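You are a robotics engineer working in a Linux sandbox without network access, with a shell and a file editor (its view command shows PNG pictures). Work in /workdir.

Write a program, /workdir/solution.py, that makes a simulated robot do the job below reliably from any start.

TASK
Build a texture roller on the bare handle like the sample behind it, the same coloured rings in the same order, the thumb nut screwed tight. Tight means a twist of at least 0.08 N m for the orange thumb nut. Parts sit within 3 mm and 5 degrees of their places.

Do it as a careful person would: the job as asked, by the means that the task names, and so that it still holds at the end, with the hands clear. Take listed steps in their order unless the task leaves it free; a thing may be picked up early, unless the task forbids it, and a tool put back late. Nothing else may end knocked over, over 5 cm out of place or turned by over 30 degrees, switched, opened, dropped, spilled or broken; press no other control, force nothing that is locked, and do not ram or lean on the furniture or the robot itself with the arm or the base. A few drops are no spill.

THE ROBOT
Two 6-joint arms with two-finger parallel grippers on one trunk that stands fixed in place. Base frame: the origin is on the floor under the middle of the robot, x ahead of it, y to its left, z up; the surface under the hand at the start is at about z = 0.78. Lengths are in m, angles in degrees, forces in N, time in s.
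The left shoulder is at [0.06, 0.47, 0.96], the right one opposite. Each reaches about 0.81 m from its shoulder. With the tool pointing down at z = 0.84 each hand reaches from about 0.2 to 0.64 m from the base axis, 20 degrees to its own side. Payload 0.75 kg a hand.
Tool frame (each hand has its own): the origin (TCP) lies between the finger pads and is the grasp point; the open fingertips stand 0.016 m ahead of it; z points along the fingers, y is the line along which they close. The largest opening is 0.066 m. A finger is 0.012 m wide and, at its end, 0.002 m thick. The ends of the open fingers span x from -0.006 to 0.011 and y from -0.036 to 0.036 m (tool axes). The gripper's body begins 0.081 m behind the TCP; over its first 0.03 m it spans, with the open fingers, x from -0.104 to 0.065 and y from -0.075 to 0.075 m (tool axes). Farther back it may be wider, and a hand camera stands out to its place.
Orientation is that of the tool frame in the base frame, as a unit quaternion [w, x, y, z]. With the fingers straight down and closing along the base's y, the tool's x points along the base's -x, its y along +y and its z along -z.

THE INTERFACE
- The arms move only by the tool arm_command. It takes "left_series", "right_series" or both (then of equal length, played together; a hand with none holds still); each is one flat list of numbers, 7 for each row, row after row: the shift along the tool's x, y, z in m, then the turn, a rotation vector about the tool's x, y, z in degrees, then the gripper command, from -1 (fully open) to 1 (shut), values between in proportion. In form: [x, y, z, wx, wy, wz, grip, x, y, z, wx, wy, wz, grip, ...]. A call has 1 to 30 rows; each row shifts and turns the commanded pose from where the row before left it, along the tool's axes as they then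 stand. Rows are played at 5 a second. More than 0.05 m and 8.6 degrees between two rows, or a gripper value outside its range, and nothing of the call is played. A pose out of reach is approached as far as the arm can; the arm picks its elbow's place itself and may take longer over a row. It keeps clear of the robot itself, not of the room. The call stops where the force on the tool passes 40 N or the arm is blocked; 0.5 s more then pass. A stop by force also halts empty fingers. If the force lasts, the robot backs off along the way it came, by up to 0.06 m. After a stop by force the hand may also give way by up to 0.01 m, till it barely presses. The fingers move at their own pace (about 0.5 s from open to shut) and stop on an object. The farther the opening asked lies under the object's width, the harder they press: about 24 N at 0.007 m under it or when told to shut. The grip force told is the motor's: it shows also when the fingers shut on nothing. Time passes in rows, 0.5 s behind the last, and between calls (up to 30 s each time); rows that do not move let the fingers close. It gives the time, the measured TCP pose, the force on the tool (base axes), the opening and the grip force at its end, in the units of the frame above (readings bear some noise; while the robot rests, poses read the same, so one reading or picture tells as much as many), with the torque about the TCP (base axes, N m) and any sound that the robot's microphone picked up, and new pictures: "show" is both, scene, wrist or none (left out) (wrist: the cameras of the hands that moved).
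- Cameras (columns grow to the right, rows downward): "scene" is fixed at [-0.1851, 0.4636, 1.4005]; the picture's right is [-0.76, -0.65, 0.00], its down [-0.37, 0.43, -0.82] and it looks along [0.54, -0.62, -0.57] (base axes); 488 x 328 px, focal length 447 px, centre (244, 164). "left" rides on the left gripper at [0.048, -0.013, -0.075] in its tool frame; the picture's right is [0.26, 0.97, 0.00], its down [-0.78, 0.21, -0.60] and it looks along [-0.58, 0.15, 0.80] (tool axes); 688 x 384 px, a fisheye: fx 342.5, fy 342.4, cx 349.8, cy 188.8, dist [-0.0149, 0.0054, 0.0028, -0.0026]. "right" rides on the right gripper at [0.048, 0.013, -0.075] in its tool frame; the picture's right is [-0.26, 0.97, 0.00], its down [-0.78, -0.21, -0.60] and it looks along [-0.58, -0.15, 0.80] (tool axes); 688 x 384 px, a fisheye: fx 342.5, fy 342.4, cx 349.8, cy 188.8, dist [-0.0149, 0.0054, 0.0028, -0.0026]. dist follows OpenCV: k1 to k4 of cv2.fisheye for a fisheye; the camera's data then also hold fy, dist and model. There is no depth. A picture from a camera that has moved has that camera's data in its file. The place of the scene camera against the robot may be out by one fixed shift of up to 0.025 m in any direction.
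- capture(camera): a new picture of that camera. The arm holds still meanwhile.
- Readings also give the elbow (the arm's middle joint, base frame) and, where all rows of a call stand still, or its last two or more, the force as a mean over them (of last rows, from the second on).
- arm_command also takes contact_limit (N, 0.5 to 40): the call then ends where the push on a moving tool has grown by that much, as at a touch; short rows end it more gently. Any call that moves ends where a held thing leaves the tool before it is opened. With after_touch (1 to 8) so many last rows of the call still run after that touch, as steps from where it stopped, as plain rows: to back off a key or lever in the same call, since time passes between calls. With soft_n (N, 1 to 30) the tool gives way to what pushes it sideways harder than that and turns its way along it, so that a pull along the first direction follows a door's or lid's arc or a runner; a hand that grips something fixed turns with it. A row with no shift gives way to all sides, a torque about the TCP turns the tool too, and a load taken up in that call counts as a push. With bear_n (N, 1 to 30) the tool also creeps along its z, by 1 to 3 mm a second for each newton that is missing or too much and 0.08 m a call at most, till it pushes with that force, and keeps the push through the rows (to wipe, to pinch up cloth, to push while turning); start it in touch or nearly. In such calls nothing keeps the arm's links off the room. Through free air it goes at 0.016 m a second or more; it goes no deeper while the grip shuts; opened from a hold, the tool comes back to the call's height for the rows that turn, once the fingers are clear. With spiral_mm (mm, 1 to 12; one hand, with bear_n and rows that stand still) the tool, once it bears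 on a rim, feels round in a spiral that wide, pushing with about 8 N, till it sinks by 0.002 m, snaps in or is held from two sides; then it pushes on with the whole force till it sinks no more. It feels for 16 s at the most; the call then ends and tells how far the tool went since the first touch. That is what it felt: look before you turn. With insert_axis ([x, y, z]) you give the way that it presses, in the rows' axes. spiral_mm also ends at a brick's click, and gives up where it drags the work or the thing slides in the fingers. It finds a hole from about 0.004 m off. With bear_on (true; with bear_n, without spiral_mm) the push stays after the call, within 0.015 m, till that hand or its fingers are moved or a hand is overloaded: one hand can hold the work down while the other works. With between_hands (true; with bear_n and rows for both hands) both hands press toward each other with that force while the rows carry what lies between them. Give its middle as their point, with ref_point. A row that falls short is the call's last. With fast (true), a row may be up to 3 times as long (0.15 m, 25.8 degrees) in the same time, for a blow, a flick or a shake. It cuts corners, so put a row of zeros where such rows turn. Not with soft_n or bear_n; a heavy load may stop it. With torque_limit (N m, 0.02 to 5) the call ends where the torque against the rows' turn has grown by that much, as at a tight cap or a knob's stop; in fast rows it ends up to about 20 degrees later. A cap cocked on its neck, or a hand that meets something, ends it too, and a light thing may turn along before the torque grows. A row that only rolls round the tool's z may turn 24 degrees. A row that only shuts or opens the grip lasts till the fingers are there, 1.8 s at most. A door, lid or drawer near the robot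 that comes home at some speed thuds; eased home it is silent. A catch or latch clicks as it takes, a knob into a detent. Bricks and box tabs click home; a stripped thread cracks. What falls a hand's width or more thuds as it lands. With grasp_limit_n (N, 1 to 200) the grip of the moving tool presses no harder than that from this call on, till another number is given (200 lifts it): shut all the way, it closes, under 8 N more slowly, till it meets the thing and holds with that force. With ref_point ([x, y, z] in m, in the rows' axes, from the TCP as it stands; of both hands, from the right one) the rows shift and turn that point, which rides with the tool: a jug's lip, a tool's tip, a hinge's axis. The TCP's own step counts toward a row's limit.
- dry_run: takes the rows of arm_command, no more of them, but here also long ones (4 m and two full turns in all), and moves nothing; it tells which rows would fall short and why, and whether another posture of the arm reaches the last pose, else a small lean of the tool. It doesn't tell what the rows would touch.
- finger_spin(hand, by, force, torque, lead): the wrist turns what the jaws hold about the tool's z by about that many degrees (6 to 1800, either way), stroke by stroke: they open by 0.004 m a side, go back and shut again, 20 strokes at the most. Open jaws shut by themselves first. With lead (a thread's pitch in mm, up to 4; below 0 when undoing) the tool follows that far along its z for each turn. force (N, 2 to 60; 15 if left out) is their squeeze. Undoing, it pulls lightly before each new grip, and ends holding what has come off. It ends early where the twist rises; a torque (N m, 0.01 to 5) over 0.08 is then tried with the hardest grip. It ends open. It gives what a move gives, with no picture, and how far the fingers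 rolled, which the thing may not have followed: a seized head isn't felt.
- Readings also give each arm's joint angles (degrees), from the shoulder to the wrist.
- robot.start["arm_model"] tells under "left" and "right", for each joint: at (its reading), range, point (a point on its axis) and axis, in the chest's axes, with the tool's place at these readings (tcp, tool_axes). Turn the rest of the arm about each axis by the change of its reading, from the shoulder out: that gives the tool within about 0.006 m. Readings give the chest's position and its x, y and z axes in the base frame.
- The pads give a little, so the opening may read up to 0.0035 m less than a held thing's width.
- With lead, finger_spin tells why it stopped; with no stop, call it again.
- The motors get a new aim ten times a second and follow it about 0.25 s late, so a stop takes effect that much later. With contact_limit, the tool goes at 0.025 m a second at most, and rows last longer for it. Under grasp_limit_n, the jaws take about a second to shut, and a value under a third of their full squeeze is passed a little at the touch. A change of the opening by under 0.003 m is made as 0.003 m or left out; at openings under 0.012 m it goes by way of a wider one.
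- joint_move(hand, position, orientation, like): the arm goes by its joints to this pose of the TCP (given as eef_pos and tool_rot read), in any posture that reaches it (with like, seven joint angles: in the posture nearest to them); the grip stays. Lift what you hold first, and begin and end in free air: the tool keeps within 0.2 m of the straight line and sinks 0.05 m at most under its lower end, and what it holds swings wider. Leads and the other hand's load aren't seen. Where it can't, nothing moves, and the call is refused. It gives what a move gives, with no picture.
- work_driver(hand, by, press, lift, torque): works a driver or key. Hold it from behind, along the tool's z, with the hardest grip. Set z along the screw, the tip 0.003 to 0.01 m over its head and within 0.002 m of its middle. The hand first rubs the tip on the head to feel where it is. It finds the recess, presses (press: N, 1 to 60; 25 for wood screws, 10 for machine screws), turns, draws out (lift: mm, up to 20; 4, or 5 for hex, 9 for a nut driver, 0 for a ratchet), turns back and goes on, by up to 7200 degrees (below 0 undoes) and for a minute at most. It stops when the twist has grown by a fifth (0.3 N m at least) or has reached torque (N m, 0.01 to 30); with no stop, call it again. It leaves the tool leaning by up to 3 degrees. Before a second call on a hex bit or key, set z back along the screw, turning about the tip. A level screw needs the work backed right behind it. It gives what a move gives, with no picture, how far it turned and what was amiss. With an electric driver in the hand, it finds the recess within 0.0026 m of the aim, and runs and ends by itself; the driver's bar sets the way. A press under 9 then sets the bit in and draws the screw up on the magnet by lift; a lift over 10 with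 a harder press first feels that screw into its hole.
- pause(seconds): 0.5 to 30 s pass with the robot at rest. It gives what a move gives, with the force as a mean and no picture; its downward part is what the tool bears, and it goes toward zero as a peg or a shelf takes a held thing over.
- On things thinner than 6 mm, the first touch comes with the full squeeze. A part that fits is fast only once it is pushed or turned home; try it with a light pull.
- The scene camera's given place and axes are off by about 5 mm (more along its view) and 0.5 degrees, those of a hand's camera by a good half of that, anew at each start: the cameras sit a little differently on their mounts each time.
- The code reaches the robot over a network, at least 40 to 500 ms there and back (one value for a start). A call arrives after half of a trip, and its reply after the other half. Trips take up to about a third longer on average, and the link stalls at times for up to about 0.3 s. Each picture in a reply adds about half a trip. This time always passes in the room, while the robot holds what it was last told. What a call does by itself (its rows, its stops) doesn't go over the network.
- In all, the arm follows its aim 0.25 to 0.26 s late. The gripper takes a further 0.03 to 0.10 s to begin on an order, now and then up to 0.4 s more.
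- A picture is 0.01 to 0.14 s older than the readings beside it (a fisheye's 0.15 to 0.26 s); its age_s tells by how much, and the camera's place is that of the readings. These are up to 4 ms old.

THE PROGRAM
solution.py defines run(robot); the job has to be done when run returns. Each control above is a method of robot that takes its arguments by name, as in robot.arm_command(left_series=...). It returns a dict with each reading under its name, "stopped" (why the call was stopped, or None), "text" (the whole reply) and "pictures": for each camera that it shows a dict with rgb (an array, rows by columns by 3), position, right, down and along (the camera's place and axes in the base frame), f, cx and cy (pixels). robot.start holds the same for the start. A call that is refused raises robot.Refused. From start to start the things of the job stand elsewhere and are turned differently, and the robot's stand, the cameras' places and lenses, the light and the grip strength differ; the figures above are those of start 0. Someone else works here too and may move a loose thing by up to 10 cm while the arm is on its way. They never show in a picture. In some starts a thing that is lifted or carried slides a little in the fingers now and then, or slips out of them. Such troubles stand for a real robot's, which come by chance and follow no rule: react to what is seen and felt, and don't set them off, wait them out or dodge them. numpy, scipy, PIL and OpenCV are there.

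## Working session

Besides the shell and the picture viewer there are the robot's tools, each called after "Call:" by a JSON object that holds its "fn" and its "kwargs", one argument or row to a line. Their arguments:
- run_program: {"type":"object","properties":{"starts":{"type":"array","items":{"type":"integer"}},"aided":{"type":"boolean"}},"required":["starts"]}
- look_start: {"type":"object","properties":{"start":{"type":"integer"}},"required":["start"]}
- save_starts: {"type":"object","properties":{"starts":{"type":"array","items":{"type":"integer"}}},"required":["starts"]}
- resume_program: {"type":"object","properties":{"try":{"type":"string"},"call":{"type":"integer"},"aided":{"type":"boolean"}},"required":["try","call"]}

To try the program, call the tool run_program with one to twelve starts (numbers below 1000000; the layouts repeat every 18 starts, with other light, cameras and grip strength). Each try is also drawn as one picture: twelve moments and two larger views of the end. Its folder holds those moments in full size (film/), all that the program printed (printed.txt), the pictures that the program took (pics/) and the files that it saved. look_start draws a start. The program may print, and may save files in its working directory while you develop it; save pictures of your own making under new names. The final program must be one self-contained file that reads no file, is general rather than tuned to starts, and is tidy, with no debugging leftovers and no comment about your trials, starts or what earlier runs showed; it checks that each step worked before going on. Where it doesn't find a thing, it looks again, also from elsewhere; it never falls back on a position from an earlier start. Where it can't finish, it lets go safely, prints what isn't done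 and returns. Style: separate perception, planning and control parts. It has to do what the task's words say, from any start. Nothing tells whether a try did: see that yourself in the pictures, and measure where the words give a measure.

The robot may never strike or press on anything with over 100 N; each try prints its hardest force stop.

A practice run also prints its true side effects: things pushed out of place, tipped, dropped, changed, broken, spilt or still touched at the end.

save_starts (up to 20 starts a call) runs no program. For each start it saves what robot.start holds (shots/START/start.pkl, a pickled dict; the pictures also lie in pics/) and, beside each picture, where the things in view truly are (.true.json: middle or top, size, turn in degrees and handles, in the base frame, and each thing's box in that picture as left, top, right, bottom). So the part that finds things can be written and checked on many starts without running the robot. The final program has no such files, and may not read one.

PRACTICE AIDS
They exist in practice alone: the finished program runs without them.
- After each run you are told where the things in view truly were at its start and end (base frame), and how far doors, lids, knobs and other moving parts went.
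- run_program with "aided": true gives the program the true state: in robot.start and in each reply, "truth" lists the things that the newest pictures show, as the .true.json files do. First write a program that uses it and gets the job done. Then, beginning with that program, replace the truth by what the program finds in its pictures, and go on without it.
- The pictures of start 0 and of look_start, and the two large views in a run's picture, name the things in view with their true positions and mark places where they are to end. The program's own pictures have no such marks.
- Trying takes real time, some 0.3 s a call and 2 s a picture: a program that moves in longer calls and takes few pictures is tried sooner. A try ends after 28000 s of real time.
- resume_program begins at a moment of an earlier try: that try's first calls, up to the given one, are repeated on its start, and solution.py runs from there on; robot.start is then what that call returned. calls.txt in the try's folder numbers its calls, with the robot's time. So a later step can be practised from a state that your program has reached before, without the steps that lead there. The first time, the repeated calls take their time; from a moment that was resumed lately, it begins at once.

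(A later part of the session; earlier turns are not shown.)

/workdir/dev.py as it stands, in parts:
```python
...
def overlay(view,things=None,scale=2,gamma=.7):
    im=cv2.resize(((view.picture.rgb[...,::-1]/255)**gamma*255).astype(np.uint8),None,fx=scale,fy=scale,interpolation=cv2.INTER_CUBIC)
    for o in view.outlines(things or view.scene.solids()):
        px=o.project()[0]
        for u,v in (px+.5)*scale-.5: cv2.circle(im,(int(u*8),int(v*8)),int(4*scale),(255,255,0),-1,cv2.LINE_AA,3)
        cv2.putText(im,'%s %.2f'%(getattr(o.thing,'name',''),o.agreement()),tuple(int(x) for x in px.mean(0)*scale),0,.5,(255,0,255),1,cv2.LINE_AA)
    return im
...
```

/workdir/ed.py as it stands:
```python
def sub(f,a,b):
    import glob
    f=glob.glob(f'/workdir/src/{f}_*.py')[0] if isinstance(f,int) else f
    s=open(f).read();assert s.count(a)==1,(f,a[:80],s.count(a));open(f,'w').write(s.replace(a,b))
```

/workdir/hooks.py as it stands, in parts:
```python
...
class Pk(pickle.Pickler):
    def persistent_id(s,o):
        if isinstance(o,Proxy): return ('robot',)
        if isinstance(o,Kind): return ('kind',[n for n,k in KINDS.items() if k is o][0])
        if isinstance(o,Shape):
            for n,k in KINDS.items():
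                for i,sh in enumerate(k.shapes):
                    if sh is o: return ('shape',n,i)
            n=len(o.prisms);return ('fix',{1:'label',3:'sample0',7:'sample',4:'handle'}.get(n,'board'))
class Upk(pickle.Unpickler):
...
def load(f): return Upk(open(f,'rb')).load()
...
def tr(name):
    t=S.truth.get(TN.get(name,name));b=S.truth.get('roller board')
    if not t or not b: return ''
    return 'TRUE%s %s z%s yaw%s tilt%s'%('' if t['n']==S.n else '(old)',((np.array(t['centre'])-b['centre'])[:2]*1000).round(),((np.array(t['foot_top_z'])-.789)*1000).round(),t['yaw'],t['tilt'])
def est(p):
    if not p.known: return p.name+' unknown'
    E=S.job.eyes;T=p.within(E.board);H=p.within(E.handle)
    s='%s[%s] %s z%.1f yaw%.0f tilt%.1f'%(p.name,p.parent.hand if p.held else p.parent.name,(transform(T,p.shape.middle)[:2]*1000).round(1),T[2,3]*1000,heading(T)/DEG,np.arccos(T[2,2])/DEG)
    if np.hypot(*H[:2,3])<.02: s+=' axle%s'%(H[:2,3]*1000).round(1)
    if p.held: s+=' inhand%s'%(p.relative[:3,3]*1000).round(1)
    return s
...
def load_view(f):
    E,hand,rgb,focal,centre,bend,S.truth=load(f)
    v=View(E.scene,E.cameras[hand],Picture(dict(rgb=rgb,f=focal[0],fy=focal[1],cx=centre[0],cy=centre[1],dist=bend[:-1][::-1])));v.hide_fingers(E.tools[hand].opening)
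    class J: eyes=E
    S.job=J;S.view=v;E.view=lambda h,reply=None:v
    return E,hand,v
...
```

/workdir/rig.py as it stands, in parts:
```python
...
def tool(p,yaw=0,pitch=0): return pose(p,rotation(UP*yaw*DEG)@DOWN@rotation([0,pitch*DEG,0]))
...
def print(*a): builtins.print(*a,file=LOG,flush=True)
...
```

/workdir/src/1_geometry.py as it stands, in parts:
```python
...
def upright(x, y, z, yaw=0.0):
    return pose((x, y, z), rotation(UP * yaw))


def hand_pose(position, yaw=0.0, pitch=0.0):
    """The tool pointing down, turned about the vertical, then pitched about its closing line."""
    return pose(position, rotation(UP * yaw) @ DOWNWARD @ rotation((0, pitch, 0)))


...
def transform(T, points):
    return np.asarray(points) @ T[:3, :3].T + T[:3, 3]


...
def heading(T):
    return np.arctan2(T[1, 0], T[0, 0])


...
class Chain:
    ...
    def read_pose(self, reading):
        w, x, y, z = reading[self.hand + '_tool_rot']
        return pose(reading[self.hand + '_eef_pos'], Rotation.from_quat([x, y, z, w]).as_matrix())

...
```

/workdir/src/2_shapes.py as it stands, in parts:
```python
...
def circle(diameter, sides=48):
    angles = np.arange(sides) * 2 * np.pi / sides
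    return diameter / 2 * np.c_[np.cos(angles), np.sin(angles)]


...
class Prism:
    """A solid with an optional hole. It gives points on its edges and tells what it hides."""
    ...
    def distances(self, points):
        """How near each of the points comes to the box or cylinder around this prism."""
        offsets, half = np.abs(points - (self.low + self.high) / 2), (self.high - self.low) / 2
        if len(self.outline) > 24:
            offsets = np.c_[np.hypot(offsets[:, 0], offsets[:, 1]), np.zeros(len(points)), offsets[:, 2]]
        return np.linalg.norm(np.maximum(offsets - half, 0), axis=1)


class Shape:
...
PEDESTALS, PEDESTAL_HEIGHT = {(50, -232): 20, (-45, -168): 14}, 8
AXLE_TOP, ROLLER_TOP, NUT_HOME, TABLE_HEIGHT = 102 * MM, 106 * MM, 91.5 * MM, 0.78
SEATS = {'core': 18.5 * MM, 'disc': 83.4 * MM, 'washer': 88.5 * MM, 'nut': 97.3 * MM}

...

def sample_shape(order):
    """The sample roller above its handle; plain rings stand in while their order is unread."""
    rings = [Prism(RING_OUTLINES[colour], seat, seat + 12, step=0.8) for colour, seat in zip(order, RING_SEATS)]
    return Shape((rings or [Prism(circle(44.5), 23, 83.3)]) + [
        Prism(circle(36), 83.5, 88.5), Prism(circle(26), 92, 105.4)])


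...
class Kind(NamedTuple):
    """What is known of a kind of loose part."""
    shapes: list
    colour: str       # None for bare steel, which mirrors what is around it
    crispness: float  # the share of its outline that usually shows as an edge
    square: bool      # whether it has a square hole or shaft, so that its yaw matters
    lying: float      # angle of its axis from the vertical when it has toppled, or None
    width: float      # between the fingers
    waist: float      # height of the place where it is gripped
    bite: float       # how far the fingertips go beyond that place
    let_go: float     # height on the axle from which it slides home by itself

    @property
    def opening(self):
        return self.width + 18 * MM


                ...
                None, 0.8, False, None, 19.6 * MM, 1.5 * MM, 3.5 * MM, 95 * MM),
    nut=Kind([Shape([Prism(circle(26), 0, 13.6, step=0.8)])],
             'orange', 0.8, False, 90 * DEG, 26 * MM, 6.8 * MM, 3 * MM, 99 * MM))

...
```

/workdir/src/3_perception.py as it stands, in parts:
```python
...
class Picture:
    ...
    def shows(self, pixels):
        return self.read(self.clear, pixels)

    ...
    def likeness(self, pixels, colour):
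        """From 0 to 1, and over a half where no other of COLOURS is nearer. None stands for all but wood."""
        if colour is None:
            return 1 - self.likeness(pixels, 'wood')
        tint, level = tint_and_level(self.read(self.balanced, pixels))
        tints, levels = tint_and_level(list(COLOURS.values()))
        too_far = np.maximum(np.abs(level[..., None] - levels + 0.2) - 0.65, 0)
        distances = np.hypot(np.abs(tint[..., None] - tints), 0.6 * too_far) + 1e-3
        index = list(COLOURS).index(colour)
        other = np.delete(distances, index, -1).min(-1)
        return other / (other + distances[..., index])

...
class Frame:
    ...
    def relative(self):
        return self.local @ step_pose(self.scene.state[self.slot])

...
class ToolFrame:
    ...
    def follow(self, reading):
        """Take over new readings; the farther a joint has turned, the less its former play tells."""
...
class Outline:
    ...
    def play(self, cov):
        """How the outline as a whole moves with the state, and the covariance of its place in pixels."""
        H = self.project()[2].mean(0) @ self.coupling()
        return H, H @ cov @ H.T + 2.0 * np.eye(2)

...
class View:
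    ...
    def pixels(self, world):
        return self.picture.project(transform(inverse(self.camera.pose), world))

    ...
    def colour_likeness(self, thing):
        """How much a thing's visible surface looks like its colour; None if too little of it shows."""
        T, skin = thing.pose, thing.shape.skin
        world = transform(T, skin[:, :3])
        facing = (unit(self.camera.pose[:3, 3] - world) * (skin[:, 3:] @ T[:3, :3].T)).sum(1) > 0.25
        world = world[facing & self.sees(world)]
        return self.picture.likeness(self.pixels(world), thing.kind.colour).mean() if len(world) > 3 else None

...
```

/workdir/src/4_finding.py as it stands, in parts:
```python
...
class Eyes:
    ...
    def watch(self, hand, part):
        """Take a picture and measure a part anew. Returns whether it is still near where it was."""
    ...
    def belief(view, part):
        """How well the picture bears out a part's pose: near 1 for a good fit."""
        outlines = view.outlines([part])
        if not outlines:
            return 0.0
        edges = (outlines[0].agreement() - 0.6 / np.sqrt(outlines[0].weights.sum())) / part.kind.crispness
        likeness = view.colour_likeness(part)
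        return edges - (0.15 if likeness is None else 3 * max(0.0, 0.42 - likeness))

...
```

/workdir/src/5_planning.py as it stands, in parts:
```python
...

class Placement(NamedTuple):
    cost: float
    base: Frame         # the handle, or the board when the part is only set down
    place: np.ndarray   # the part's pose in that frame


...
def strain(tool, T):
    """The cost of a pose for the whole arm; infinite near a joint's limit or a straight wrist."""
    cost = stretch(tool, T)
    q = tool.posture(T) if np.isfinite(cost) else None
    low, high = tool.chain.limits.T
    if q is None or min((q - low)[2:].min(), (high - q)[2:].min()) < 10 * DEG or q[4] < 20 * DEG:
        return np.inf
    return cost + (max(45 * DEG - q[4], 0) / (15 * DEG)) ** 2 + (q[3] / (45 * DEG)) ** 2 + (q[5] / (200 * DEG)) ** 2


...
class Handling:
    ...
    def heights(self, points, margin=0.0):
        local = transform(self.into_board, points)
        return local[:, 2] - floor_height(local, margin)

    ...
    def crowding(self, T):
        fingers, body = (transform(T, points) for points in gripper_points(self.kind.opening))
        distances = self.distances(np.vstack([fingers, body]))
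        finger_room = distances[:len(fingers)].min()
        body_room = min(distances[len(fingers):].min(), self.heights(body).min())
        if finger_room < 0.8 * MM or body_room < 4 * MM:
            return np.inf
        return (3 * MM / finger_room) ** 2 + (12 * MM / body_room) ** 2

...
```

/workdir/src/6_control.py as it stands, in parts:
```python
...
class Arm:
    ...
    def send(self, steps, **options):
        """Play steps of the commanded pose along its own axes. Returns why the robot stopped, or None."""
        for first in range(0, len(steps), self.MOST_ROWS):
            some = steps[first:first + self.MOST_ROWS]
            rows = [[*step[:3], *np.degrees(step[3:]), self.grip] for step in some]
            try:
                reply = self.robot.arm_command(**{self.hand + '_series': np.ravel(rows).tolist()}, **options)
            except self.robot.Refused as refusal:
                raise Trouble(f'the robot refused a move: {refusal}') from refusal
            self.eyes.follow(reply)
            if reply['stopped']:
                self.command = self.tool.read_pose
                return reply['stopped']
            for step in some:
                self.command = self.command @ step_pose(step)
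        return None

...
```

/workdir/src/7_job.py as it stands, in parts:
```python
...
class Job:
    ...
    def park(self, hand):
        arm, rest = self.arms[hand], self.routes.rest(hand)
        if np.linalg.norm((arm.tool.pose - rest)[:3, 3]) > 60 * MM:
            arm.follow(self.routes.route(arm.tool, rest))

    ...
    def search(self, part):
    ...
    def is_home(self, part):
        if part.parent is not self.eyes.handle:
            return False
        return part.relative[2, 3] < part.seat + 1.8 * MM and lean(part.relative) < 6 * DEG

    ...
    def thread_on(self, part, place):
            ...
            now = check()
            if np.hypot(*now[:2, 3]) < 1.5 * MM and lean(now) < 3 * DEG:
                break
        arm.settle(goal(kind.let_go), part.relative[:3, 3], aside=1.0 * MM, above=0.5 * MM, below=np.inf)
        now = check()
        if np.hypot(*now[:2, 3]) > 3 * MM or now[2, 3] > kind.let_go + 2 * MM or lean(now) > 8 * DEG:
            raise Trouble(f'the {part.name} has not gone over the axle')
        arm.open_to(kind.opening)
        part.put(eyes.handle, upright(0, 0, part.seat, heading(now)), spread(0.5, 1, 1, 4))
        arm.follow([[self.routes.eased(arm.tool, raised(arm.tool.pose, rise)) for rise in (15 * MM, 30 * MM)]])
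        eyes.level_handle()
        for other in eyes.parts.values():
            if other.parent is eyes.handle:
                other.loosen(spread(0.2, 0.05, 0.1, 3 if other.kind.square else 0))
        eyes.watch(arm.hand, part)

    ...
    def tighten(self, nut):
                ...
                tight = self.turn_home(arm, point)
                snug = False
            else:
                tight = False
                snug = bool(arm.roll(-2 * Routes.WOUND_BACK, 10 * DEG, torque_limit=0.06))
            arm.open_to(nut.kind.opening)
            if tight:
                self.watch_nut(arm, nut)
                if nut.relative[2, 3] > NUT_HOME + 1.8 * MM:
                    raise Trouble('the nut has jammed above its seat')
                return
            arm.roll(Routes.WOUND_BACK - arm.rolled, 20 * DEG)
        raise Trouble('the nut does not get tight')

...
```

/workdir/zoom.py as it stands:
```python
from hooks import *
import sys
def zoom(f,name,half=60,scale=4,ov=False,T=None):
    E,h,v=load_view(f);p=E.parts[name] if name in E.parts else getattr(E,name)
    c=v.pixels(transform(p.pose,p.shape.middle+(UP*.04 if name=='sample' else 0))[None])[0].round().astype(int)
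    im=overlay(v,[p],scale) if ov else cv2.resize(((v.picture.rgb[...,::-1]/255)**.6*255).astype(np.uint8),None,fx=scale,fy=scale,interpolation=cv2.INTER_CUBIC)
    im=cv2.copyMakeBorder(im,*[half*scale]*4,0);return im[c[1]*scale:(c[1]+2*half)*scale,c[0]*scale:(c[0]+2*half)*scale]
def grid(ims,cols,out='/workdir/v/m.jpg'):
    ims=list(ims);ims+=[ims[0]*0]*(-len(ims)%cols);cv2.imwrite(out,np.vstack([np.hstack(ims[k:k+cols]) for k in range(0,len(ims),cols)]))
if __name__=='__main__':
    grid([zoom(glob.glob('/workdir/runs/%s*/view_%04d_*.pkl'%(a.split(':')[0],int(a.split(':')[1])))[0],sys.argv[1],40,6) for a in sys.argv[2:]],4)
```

```bash
cd /workdir && python - <<'E'
import pickle,re,collections
out=pickle.load(open('runs/015_start1/probe.pkl','rb'))
T=collections.defaultdict(dict)
for h,y,z,yaw,p,t in out:
    m=re.search(r'short: row (\d+).*?\(row \d+: ([^;]*);',t)
    T[y,z][yaw,p]='   -  ' if not m else '%3d %-2s'%(370-10*int(m[1]),{'the arm would meet the robot\'s body':'B','the arm is stretched':'s'}.get(m[2],m[2][6:7]))
for k in sorted(T): print(k,' | '.join('%s:%s'%(a,b) for a,b in T[k].items()))
E
```

```text
(-0.2, 0.775) (151, 0):220 B  | (151, -30):190 B  | (151, 30):310 B  | (90, 0):230 B  | (90, -30):240 B  | (90, 30):240 B  | (0, 0):190 B  | (0, -30):260 B  | (0, 30):180 B 
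(-0.2, 0.79) (151, 0):210 B  | (151, -30):190 B  | (151, 30):310 B  | (90, 0):220 B  | (90, -30):230 B  | (90, 30):230 B  | (0, 0):190 B  | (0, -30):260 B  | (0, 30):180 B 
(-0.2, 0.81) (151, 0):200 B  | (151, -30):190 B  | (151, 30):230 B  | (90, 0):220 B  | (90, -30):220 B  | (90, 30):220 B  | (0, 0):180 B  | (0, -30):200 B  | (0, 30):180 B 
(-0.2, 0.83) (151, 0):190 B  | (151, -30):190 B  | (151, 30):200 B  | (90, 0):210 B  | (90, -30):210 B  | (90, 30):210 B  | (0, 0):180 B  | (0, -30):180 B  | (0, 30):180 B 
(-0.2, 0.86) (151, 0):   -   | (151, -30):   -   | (151, 30):   -   | (90, 0):   -   | (90, -30):   -   | (90, 30):   -   | (0, 0):   -   | (0, -30):   -   | (0, 30):   -  
(-0.06, 0.775) (151, 0):220 B  | (151, -30):190 B  | (151, 30):310 B  | (90, 0):230 B  | (90, -30):240 B  | (90, 30):240 B  | (0, 0):190 B  | (0, -30):260 B  | (0, 30):180 B 
(-0.06, 0.79) (151, 0):210 B  | (151, -30):190 B  | (151, 30):300 B  | (90, 0):220 B  | (90, -30):230 B  | (90, 30):230 B  | (0, 0):190 B  | (0, -30):260 B  | (0, 30):180 B 
(-0.06, 0.81) (151, 0):200 B  | (151, -30):190 B  | (151, 30):220 B  | (90, 0):220 B  | (90, -30):220 B  | (90, 30):220 B  | (0, 0):180 B  | (0, -30):200 B  | (0, 30):180 B 
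(-0.06, 0.83) (151, 0):190 B  | (151, -30):190 B  | (151, 30):200 B  | (90, 0):210 B  | (90, -30):210 B  | (90, 30):210 B  | (0, 0):180 B  | (0, -30):180 B  | (0, 30):180 B 
(-0.06, 0.86) (151, 0):   -   | (151, -30):   -   | (151, 30):   -   | (90, 0):   -   | (90, -30):   -   | (90, 30):   -   | (0, 0):   -   | (0, -30):   -   | (0, 30):   -  
(0.035, 0.775) (151, 0):220 B  | (151, -30):190 B  | (151, 30):310 B  | (90, 0):230 B  | (90, -30):230 B  | (90, 30):350 2  | (0, 0):190 B  | (0, -30):260 B  | (0, 30):350 2 
(0.035, 0.79) (151, 0):210 B  | (151, -30):190 B  | (151, 30):300 B  | (90, 0):220 B  | (90, -30):230 B  | (90, 30):350 2  | (0, 0):190 B  | (0, -30):260 B  | (0, 30):350 2 
(0.035, 0.81) (151, 0):200 B  | (151, -30):190 B  | (151, 30):220 B  | (90, 0):220 B  | (90, -30):220 B  | (90, 30):350 2  | (0, 0):180 B  | (0, -30):200 B  | (0, 30):350 2 
(0.035, 0.83) (151, 0):190 B  | (151, -30):190 B  | (151, 30):190 B  | (90, 0):210 B  | (90, -30):210 B  | (90, 30):350 2  | (0, 0):180 B  | (0, -30):180 B  | (0, 30):350 2 
(0.035, 0.86) (151, 0):   -   | (151, -30):   -   | (151, 30):   -   | (90, 0):   -   | (90, -30):   -   | (90, 30):350 s  | (0, 0):   -   | (0, -30):   -   | (0, 30):350 2 
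```

```bash
cd /workdir && cat > probe.py <<'E'
robot=S.robot.r
for h in HANDS: j.park(h)
arm=j.arms['right']
def show(tag): say(tag,(arm.command[:3,3]*1000).round(),(arm.tool.read_pose[:3,3]*1000).round(),[l for l in S.last['text'].split('\n') if 'reach' in l])
def go(*xs):
    arm.play([hand_pose((x,-.38,1.0)) for x in xs]);show(xs)
go(.5);go(.62);go(.75,.62);go(.5);go(.62);go(.75);go(.62);go(.5)
r=robot.joint_move(hand='right',position=[.45,-.38,1.0],orientation=[0,0,1,0],like=S.last['right_joint angles']);j.eyes.follow(r);arm.command=hand_pose((.45,-.38,1.0));S.last=r;show('jm')
go(.5)
E
```

```text
(no output)
```

Call:
{"fn": "run_program", "kwargs": {
  "starts": [1],
  "aided": true
}}

```text
start 1: the program ran to its end; ended at 22 s after 12 calls; force stops 0; side effects: none; picture: runs/016_start1/film.png
truly, at the start (base frame, m): square core middle [0.37, -0.285, 0.813], turned -157.0 degrees; blue texture ring middle [0.418, 0.303, 0.795], turned -90.0 degrees; yellow texture ring middle [0.496, 0.223, 0.795], turned -90.0 degrees; red texture ring middle [0.34, 0.303, 0.795], turned -90.0 degrees; green texture ring middle [0.34, 0.223, 0.795], turned -90.0 degrees; black texture ring middle [0.496, 0.303, 0.795], turned -90.0 degrees; white end disc middle [0.468, -0.157, 0.799], turned -90.0 degrees; steel washer middle [0.373, -0.093, 0.798], turned -90.0 degrees; orange thumb nut middle [0.378, -0.191, 0.796], turned 69.0 degrees; bare roller handle middle [0.368, 0.047, 0.84], turned -90.0 degrees; sample roller middle [0.496, 0.051, 0.842], turned -90.0 degrees; roller board middle [0.418, 0.075, 0.79], turned -90.0 degrees; purple texture ring middle [0.418, 0.223, 0.795], turned -90.0 degrees; black marker middle [0.603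, -0.198, 0.788], turned -137.0 degrees; ochre paint tube cap middle [0.663, -0.14, 0.799], turned 118.0 degrees; white paper scrap middle [0.654, -0.096, 0.78], its own corners [[0.62, -0.092, 0.78], [0.628, -0.156, 0.78], [0.683, -0.08, 0.78], [0.683, -0.053, 0.78]], 100% lying open
truly, at the end (base frame, m): square core middle [0.37, -0.285, 0.813], turned -157.0 degrees; blue texture ring middle [0.418, 0.303, 0.795], turned -90.0 degrees; yellow texture ring middle [0.496, 0.223, 0.795], turned -90.0 degrees; red texture ring middle [0.34, 0.303, 0.795], turned -90.0 degrees; green texture ring middle [0.34, 0.223, 0.795], turned -90.0 degrees; black texture ring middle [0.496, 0.303, 0.795], turned -90.0 degrees; white end disc middle [0.468, -0.157, 0.799], turned -90.0 degrees; steel washer middle [0.373, -0.093, 0.798], turned -90.0 degrees; orange thumb nut middle [0.378, -0.191, 0.796], turned 69.0 degrees; black marker middle [0.603, -0.198, 0.788], turned -137.0 degrees; purple texture ring middle [0.418, 0.223, 0.795], turned -90.0 degrees; round paintbrush middle [0.732, -0.408, 0.787], turned 75.0 degrees; paint palette middle [0.725, -0.254, 0.788], turned -89.0 degrees; bottom tape strip middle [0.738, -0.487, 0.783], turned -90.0 degrees; ochre paint tube cap middle [0.663, -0.14, 0.799], turned 118.0 degrees; white paper scrap middle [0.654, -0.096, 0.78], its own corners [[0.62, -0.092, 0.78], [0.628, -0.156, 0.78], [0.683, -0.08, 0.78], [0.683, -0.053, 0.78]], 100% lying open
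3 (0.5,) [ 500. -380. 1000.] [ 497. -380. 1000.] []
4 (0.62,) [ 620. -380. 1000.] [ 607. -380.  998.] ['right hand out of reach, approached as far as the arm can: row 4 (row 4: the arm is stretched; short by 0.012 m and 0.0 degrees)']
5 (0.75, 0.62) [ 620. -380. 1000.] [ 608. -379. 1001.] ['right hand out of reach, approached as far as the arm can: row 1 (row 1: the arm is stretched; short by 0.03 m and 0.0 degrees)']
6 (0.5,) [ 500. -380. 1000.] [ 488. -379.  992.] []
7 (0.62,) [ 620. -380. 1000.] [ 608. -379.  996.] []
8 (0.75,) [ 750. -380. 1000.] [ 609. -379.  998.] ['right hand out of reach, approached as far as the arm can: row 1 (row 1: the arm is stretched; short by 0.033 m and 0.0 degrees)']
9 (0.62,) [ 620. -380. 1000.] [ 481. -382.  989.] []
10 (0.5,) [ 500. -380. 1000.] [ 358. -382.  996.] []
10 jm [ 450. -380. 1000.] [ 446. -380.  994.] []
11 (0.5,) [ 500. -380. 1000.] [ 495. -378.  994.] []
11 end cpu 0
```

```bash
cd /workdir && export OMP_NUM_THREADS=1 && python - <<'E'
from ed import sub
sub(2,'''def sample_shape(order):''','''def nut_prisms(bottom=0.0):
    """The fluted body, chamfered into a smooth cap."""
    return [Prism(circle(25.1), bottom, bottom + 12.5, step=0.8, rim=False),
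            Prism(circle(24.4), bottom + 12.5, bottom + 13.8, step=0.8, walls=False)]


def sample_shape(order):''')
sub(2,'''    return Shape((rings or [Prism(circle(44.5), 23, 83.3)]) + [
        Prism(circle(36), 83.5, 88.5), Prism(circle(26), 92, 105.4)])''','''    return Shape((rings or [Prism(circle(44.5), 23, 83.3)]) + [Prism(circle(36), 83.5, 88.5), *nut_prisms(92)])''')
sub(2,'''AXLE_TOP, ROLLER_TOP, NUT_HOME, TABLE_HEIGHT = 102 * MM, 106 * MM, 91.5 * MM, 0.78
SEATS = {'core': 18.5 * MM, 'disc': 83.4 * MM, 'washer': 88.5 * MM, 'nut': 97.3 * MM}''','''AXLE_TOP, ROLLER_TOP, TABLE_HEIGHT = 102 * MM, 106 * MM, 0.78
SEATS = {'core': 18.5 * MM, 'disc': 83.4 * MM, 'washer': 88.5 * MM, 'nut': 92.3 * MM}
BASE_FRONT, BASE_TOP = 0.18, 0.86''')
sub(2,'''    let_go: float     # height on the axle from which it slides home by itself
''','''    let_go: float     # height on the axle from which it slides home by itself
    thread: float = 0.0   # the last part of its way, which it has to be screwed
''')
sub(2,'''    nut=Kind([Shape([Prism(circle(26), 0, 13.6, step=0.8)])],
             'orange', 0.8, False, 90 * DEG, 26 * MM, 6.8 * MM, 3 * MM, 99 * MM))''','''    nut=Kind([Shape(nut_prisms())], 'orange', 0.8, False, 90 * DEG, 26 * MM, 6.8 * MM, 3 * MM, 98.3 * MM, 6 * MM))''')
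sub(3,'''        """From 0 to 1, and over a half where no other of COLOURS is nearer. None stands for all but wood."""
        if colour is None:
            return 1 - self.likeness(pixels, 'wood')
''','''        """From 0 to 1, and over a half where no other of COLOURS is nearer."""
''')
sub(3,'''        """How much a thing's visible surface looks like its colour; None if too little of it shows."""
''','''        """How much a thing's visible surface looks like its colour; None if that cannot be told."""
        if thing.kind.colour is None:
            return None
''')
sub(5,'''        body_room = min(distances[len(fingers):].min(), self.heights(body).min())
''','''        off_base = np.maximum(body[:, 0] - BASE_FRONT, body[:, 2] - BASE_TOP)
        body_room = min(distances[len(fingers):].min(), self.heights(body).min(), off_base.min())
''')
sub(5,'''    if q is None or min((q - low)[2:].min(), (high - q)[2:].min()) < 10 * DEG or q[4] < 20 * DEG:''','''    if q is None or (np.minimum(q - low, high - q) < JOINT_MARGINS).any() or q[4] < 20 * DEG:''')
sub(5,'''class Placement(NamedTuple):''','''JOINT_MARGINS = np.array([3, 3, 10, 10, 10, 10]) * DEG


class Placement(NamedTuple):''')
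sub(6,'''            if reply['stopped']:
                self.command = self.tool.read_pose
                return reply['stopped']''','''            stopped = reply['stopped'] or ('a pose is out of reach' if 'out of reach' in reply['text'] else None)
            if stopped:
                self.command = self.tool.read_pose
                return stopped''')
sub(7,"part.relative[2, 3] < part.seat + 1.8 * MM and","part.relative[2, 3] < part.seat + part.kind.thread + 1.8 * MM and")
sub(7,"upright(0, 0, part.seat, heading(now))","upright(0, 0, part.seat + kind.thread, heading(now))")
sub(7,"nut.relative[2, 3] > NUT_HOME + 1.8 * MM","nut.relative[2, 3] > nut.seat + 1.8 * MM")
sub('hooks.py',"{1:'label',3:'sample0',7:'sample',4:'handle'}.get(n,'board')","'handle' if o.height>.1 and o.width>.1 else 'sample0' if n==4 else {1:'label',8:'sample'}.get(n,'board')")
sub(4,"        return edges - (0.15 if likeness is None else 3 * max(0.0, 0.42 - likeness))","        return edges - (0.1 if likeness is None else 3 * max(0.0, 0.42 - likeness))")
E
./lg 012_start1 284 336 'settled|travel|pick|take|deliver|thread|hold|shut|mount'; ./lg 012_start0 260 310 'settled|travel|pick|take|deliver|thread|hold|shut|mount'
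```

```text
284 watch True disc[handle] [-50.2 40.2] z83.3 yaw-0 tilt0.7 axle[-0.2 -0.1] b0.87 fix0.56 TRUE [-50 40] z[83 88] yaw-164.0 tilt0
284 MOUNTED disc[handle] [-50.2 40.2] z83.3 yaw-0 tilt0.7 axle[-0.2 -0.1] TRUE [-50 40] z[83 88] yaw-164.0 tilt0 cpu 65
287 watch True washer[board] [-45 -168.5] z7.9 yaw1 tilt0.1 b0.88 fix0.70 TRUE [-45 -168] z[8 11] yaw-90.0 tilt0
289 watch True washer[board] [-45 -168.4] z7.8 yaw1 tilt0.2 b0.84 fix0.70 TRUE [-45 -168] z[8 11] yaw-90.0 tilt0
298 watch True washer[left] [-48.3 38.7] z123.5 yaw16 tilt1.4 axle[1.5 -1.5] inhand[3.2 0.2 14.9] b0.79 fix0.57 TRUE [-50 39] z[124 128] yaw-76.0 tilt1
304 watch True washer[left] [-49.6 39.2] z109.2 yaw16 tilt1.7 axle[0.2 -1.1] inhand[2.7 0.3 15.8] b0.81 fix0.56 TRUE [-52 40] z[111 114] yaw-76.0 tilt1
314 watch True washer[left] [-50.9 41.1] z96.3 yaw17 tilt1.4 axle[-1.1 0.8] inhand[3.5 0.1 14.4] b0.73 fix0.56 TRUE [-52 41] z[97 100] yaw-76.0 tilt1
317 find True washer[board] [196.6 -289.2] z-8.9 yaw-0 tilt0.0 TRUE [-51 40] z[88 91] yaw-74.0 tilt0
317 watch False washer[board] [196.6 -289.2] z-8.9 yaw-0 tilt0.0 b0.78 fix0.64 TRUE [-51 40] z[88 91] yaw-74.0 tilt0
321 find False washer unknown TRUE [-51 40] z[88 91] yaw-74.0 tilt0
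321 watch False washer unknown b0.00 fix0.00 TRUE [-51 40] z[88 91] yaw-74.0 tilt0
321 PRINT Trying again, as the washer is no longer where it was.
321 search washer
324 find True washer[board] [200.7 -124.7] z1.7 yaw-0 tilt9.6 TRUE [-51 40] z[88 91] yaw-74.0 tilt0
327 find False washer unknown TRUE [-51 40] z[88 91] yaw-74.0 tilt0
327 watch False washer unknown b0.00 fix0.00 TRUE [-51 40] z[88 91] yaw-74.0 tilt0
327 PRINT Trying again, as the washer is no longer where it was.
327 search washer
330 find False washer unknown TRUE [-51 40] z[88 91] yaw-74.0 tilt0
332 find False washer unknown TRUE [-51 40] z[88 91] yaw-74.0 tilt0
336 find True washer[handle] [-50.3 40.2] z88.5 yaw0 tilt1.4 axle[-0.4 -0.2] TRUE [-51 40] z[88 91] yaw-74.0 tilt0
336 MOUNTED washer[handle] [-50.3 40.2] z88.5 yaw0 tilt1.4 axle[-0.4 -0.2] TRUE [-51 40] z[88 91] yaw-74.0 tilt0 cpu 77
260 watch True black[handle] [-50.1 41 ] z71.5 yaw-46 tilt0.1 axle[-0 0.4] b1.42 fix0.63 TRUE [-50 41] z[71 83] yaw-136.0 tilt0
260 MOUNTED black[handle] [-50.1 41 ] z71.5 yaw-46 tilt0.1 axle[-0 0.4] TRUE [-50 41] z[71 83] yaw-136.0 tilt0 cpu 64
264 watch True disc[board] [50.1 -232.6] z7.7 yaw1 tilt0.1 b1.02 fix0.83 TRUE [50 -232] z[8 13] yaw-90.0 tilt0
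266 watch True disc[board] [49.9 -232.4] z7.9 yaw-0 tilt0.1 b0.98 fix0.80 TRUE [50 -232] z[8 13] yaw-90.0 tilt0
271 watch True disc[right] [-48.1 39.2] z119.8 yaw75 tilt0.9 axle[2.2 -1.3] inhand[3.9 -0.2 15.5] b0.89 fix0.65 TRUE [-48 39] z[119 125] yaw-15.0 tilt1
274 watch True disc[right] [-49.6 40.1] z108.8 yaw74 tilt0.8 axle[0.7 -0.3] inhand[4 -0.2 15.4] b0.96 fix0.65 TRUE [-50 40] z[109 114] yaw-15.0 tilt1
283 watch True disc[right] [-50.9 40 ] z93.7 yaw74 tilt0.3 axle[-0.6 -0.4] inhand[4.1 -0.2 15.3] b0.90 fix0.65 TRUE [-51 40] z[94 99] yaw-14.0 tilt0
286 watch True disc[handle] [-50.2 40.5] z83.5 yaw1 tilt0.7 axle[0 0.3] b1.01 fix0.64 TRUE [-50 41] z[83 88] yaw-14.0 tilt0
286 MOUNTED disc[handle] [-50.2 40.5] z83.5 yaw1 tilt0.7 axle[0 0.3] TRUE [-50 41] z[83 88] yaw-14.0 tilt0 cpu 68
289 watch True washer[board] [-45.1 -168.2] z7.6 yaw0 tilt0.1 b1.02 fix0.70 TRUE [-46 -167] z[8 11] yaw-90.0 tilt0
291 watch True washer[board] [-44.6 -167.9] z7.2 yaw-0 tilt0.2 b0.92 fix0.67 TRUE [-46 -167] z[8 11] yaw-90.0 tilt0
297 watch True washer[right] [-49.6 41.4] z128.0 yaw60 tilt1.3 axle[0.8 1.2] inhand[3.2 -0.1 12.3] b0.95 fix0.65 TRUE [-49 42] z[127 131] yaw-30.0 tilt1
300 watch True washer[right] [-50.9 40.3] z107.6 yaw61 tilt0.3 axle[-0.5 0.2] inhand[3.2 -0.1 12.3] b0.88 fix0.68 TRUE [-50 41] z[107 110] yaw-30.0 tilt1
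304 watch True washer[right] [-50.2 40.9] z91.1 yaw61 tilt5.7 axle[0.2 0.6] inhand[1.6 -1 14.2] b0.68 fix0.66 TRUE [-50 39] z[92 96] yaw-30.0 tilt1
307 watch True washer[handle] [-50.2 39.9] z89.5 yaw0 tilt0.4 axle[0.4 -0.2] b0.80 fix0.66 TRUE [-49 41] z[88 91] yaw-30.0 tilt0
307 MOUNTED washer[handle] [-50.2 39.9] z89.5 yaw0 tilt0.4 axle[0.4 -0.2] TRUE [-49 41] z[88 91] yaw-30.0 tilt0 cpu 72
310 watch True nut[board] [-16.8 -372.4] z-9.4 yaw0 tilt0.1 b0.93 fix0.98 TRUE [-17 -370] z[-9 5] yaw-26.0 tilt0
```

```bash
cd /workdir && export OMP_NUM_THREADS=1 && cat > t13.py <<'E'
from zoom import *
g=lambda a:glob.glob('/workdir/runs/%s*/view_%04d_*.pkl'%(a.split(':')[0],int(a.split(':')[1])))[0]
ims=[];ov=[]
for a in '012_start1:289 012_start1:304 012_start1:314 012_start1:317 012_start0:300 012_start0:304'.split():
    E,h,v=load_view(g(a));p=E.parts['washer'];c=v.pixels(transform(p.pose,p.shape.middle)[None])[0].round().astype(int)
    r=E.watch(h,p);print(a,r,est(p),'b%.2f'%(E.belief(v,p) if p.known else 0),tr('washer'))
    s=4;half=44
    for L,im in ((ims,cv2.resize(((v.picture.rgb[...,::-1]/255)**.6*255).astype(np.uint8),None,fx=s,fy=s,interpolation=cv2.INTER_CUBIC)),(ov,overlay(v,[p,E.handle] if p.known else [E.handle],s))):
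        im=cv2.copyMakeBorder(im,*[half*s]*4,0);L.append(im[c[1]*s:(c[1]+2*half)*s,c[0]*s:(c[0]+2*half)*s])
grid(ims+ov,6)
E
python t13.py
```

```text
012_start1:289 True washer[board] [ -45.  -168.4] z7.8 yaw1 tilt0.2 b0.74 TRUE(old) [ -45. -168.] z[ 8. 11.] yaw-90.0 tilt0
012_start1:304 True washer[left] [-49.5  39.2] z109.1 yaw16 tilt1.8 axle[ 0.3 -1.1] inhand[ 2.7  0.4 15.9] b0.72 TRUE(old) [-52.  40.] z[111. 114.] yaw-76.0 tilt1
012_start1:314 True washer[left] [-50.9  41.1] z96.3 yaw17 tilt1.4 axle[-1.1  0.8] inhand[ 3.5  0.1 14.4] b0.63 TRUE(old) [-52.  41.] z[ 97. 100.] yaw-76.0 tilt1
012_start1:317 True washer[handle] [-50.1  40.7] z88.2 yaw1 tilt1.8 axle[-0.3  0.4] b0.72 TRUE(old) [-51.  40.] z[88. 91.] yaw-74.0 tilt0
012_start0:300 True washer[right] [-50.9  40.2] z107.7 yaw61 tilt0.4 axle[-0.5  0.1] inhand[ 3.3 -0.1 12.3] b0.78 TRUE(old) [-50.  41.] z[107. 110.] yaw-30.0 tilt1
012_start0:304 True washer[right] [-50.3  40.9] z91.2 yaw61 tilt5.7 axle[0.2 0.6] inhand[ 1.6 -1.  14.2] b0.58 TRUE(old) [-50.  39.] z[92. 96.] yaw-30.0 tilt1
```

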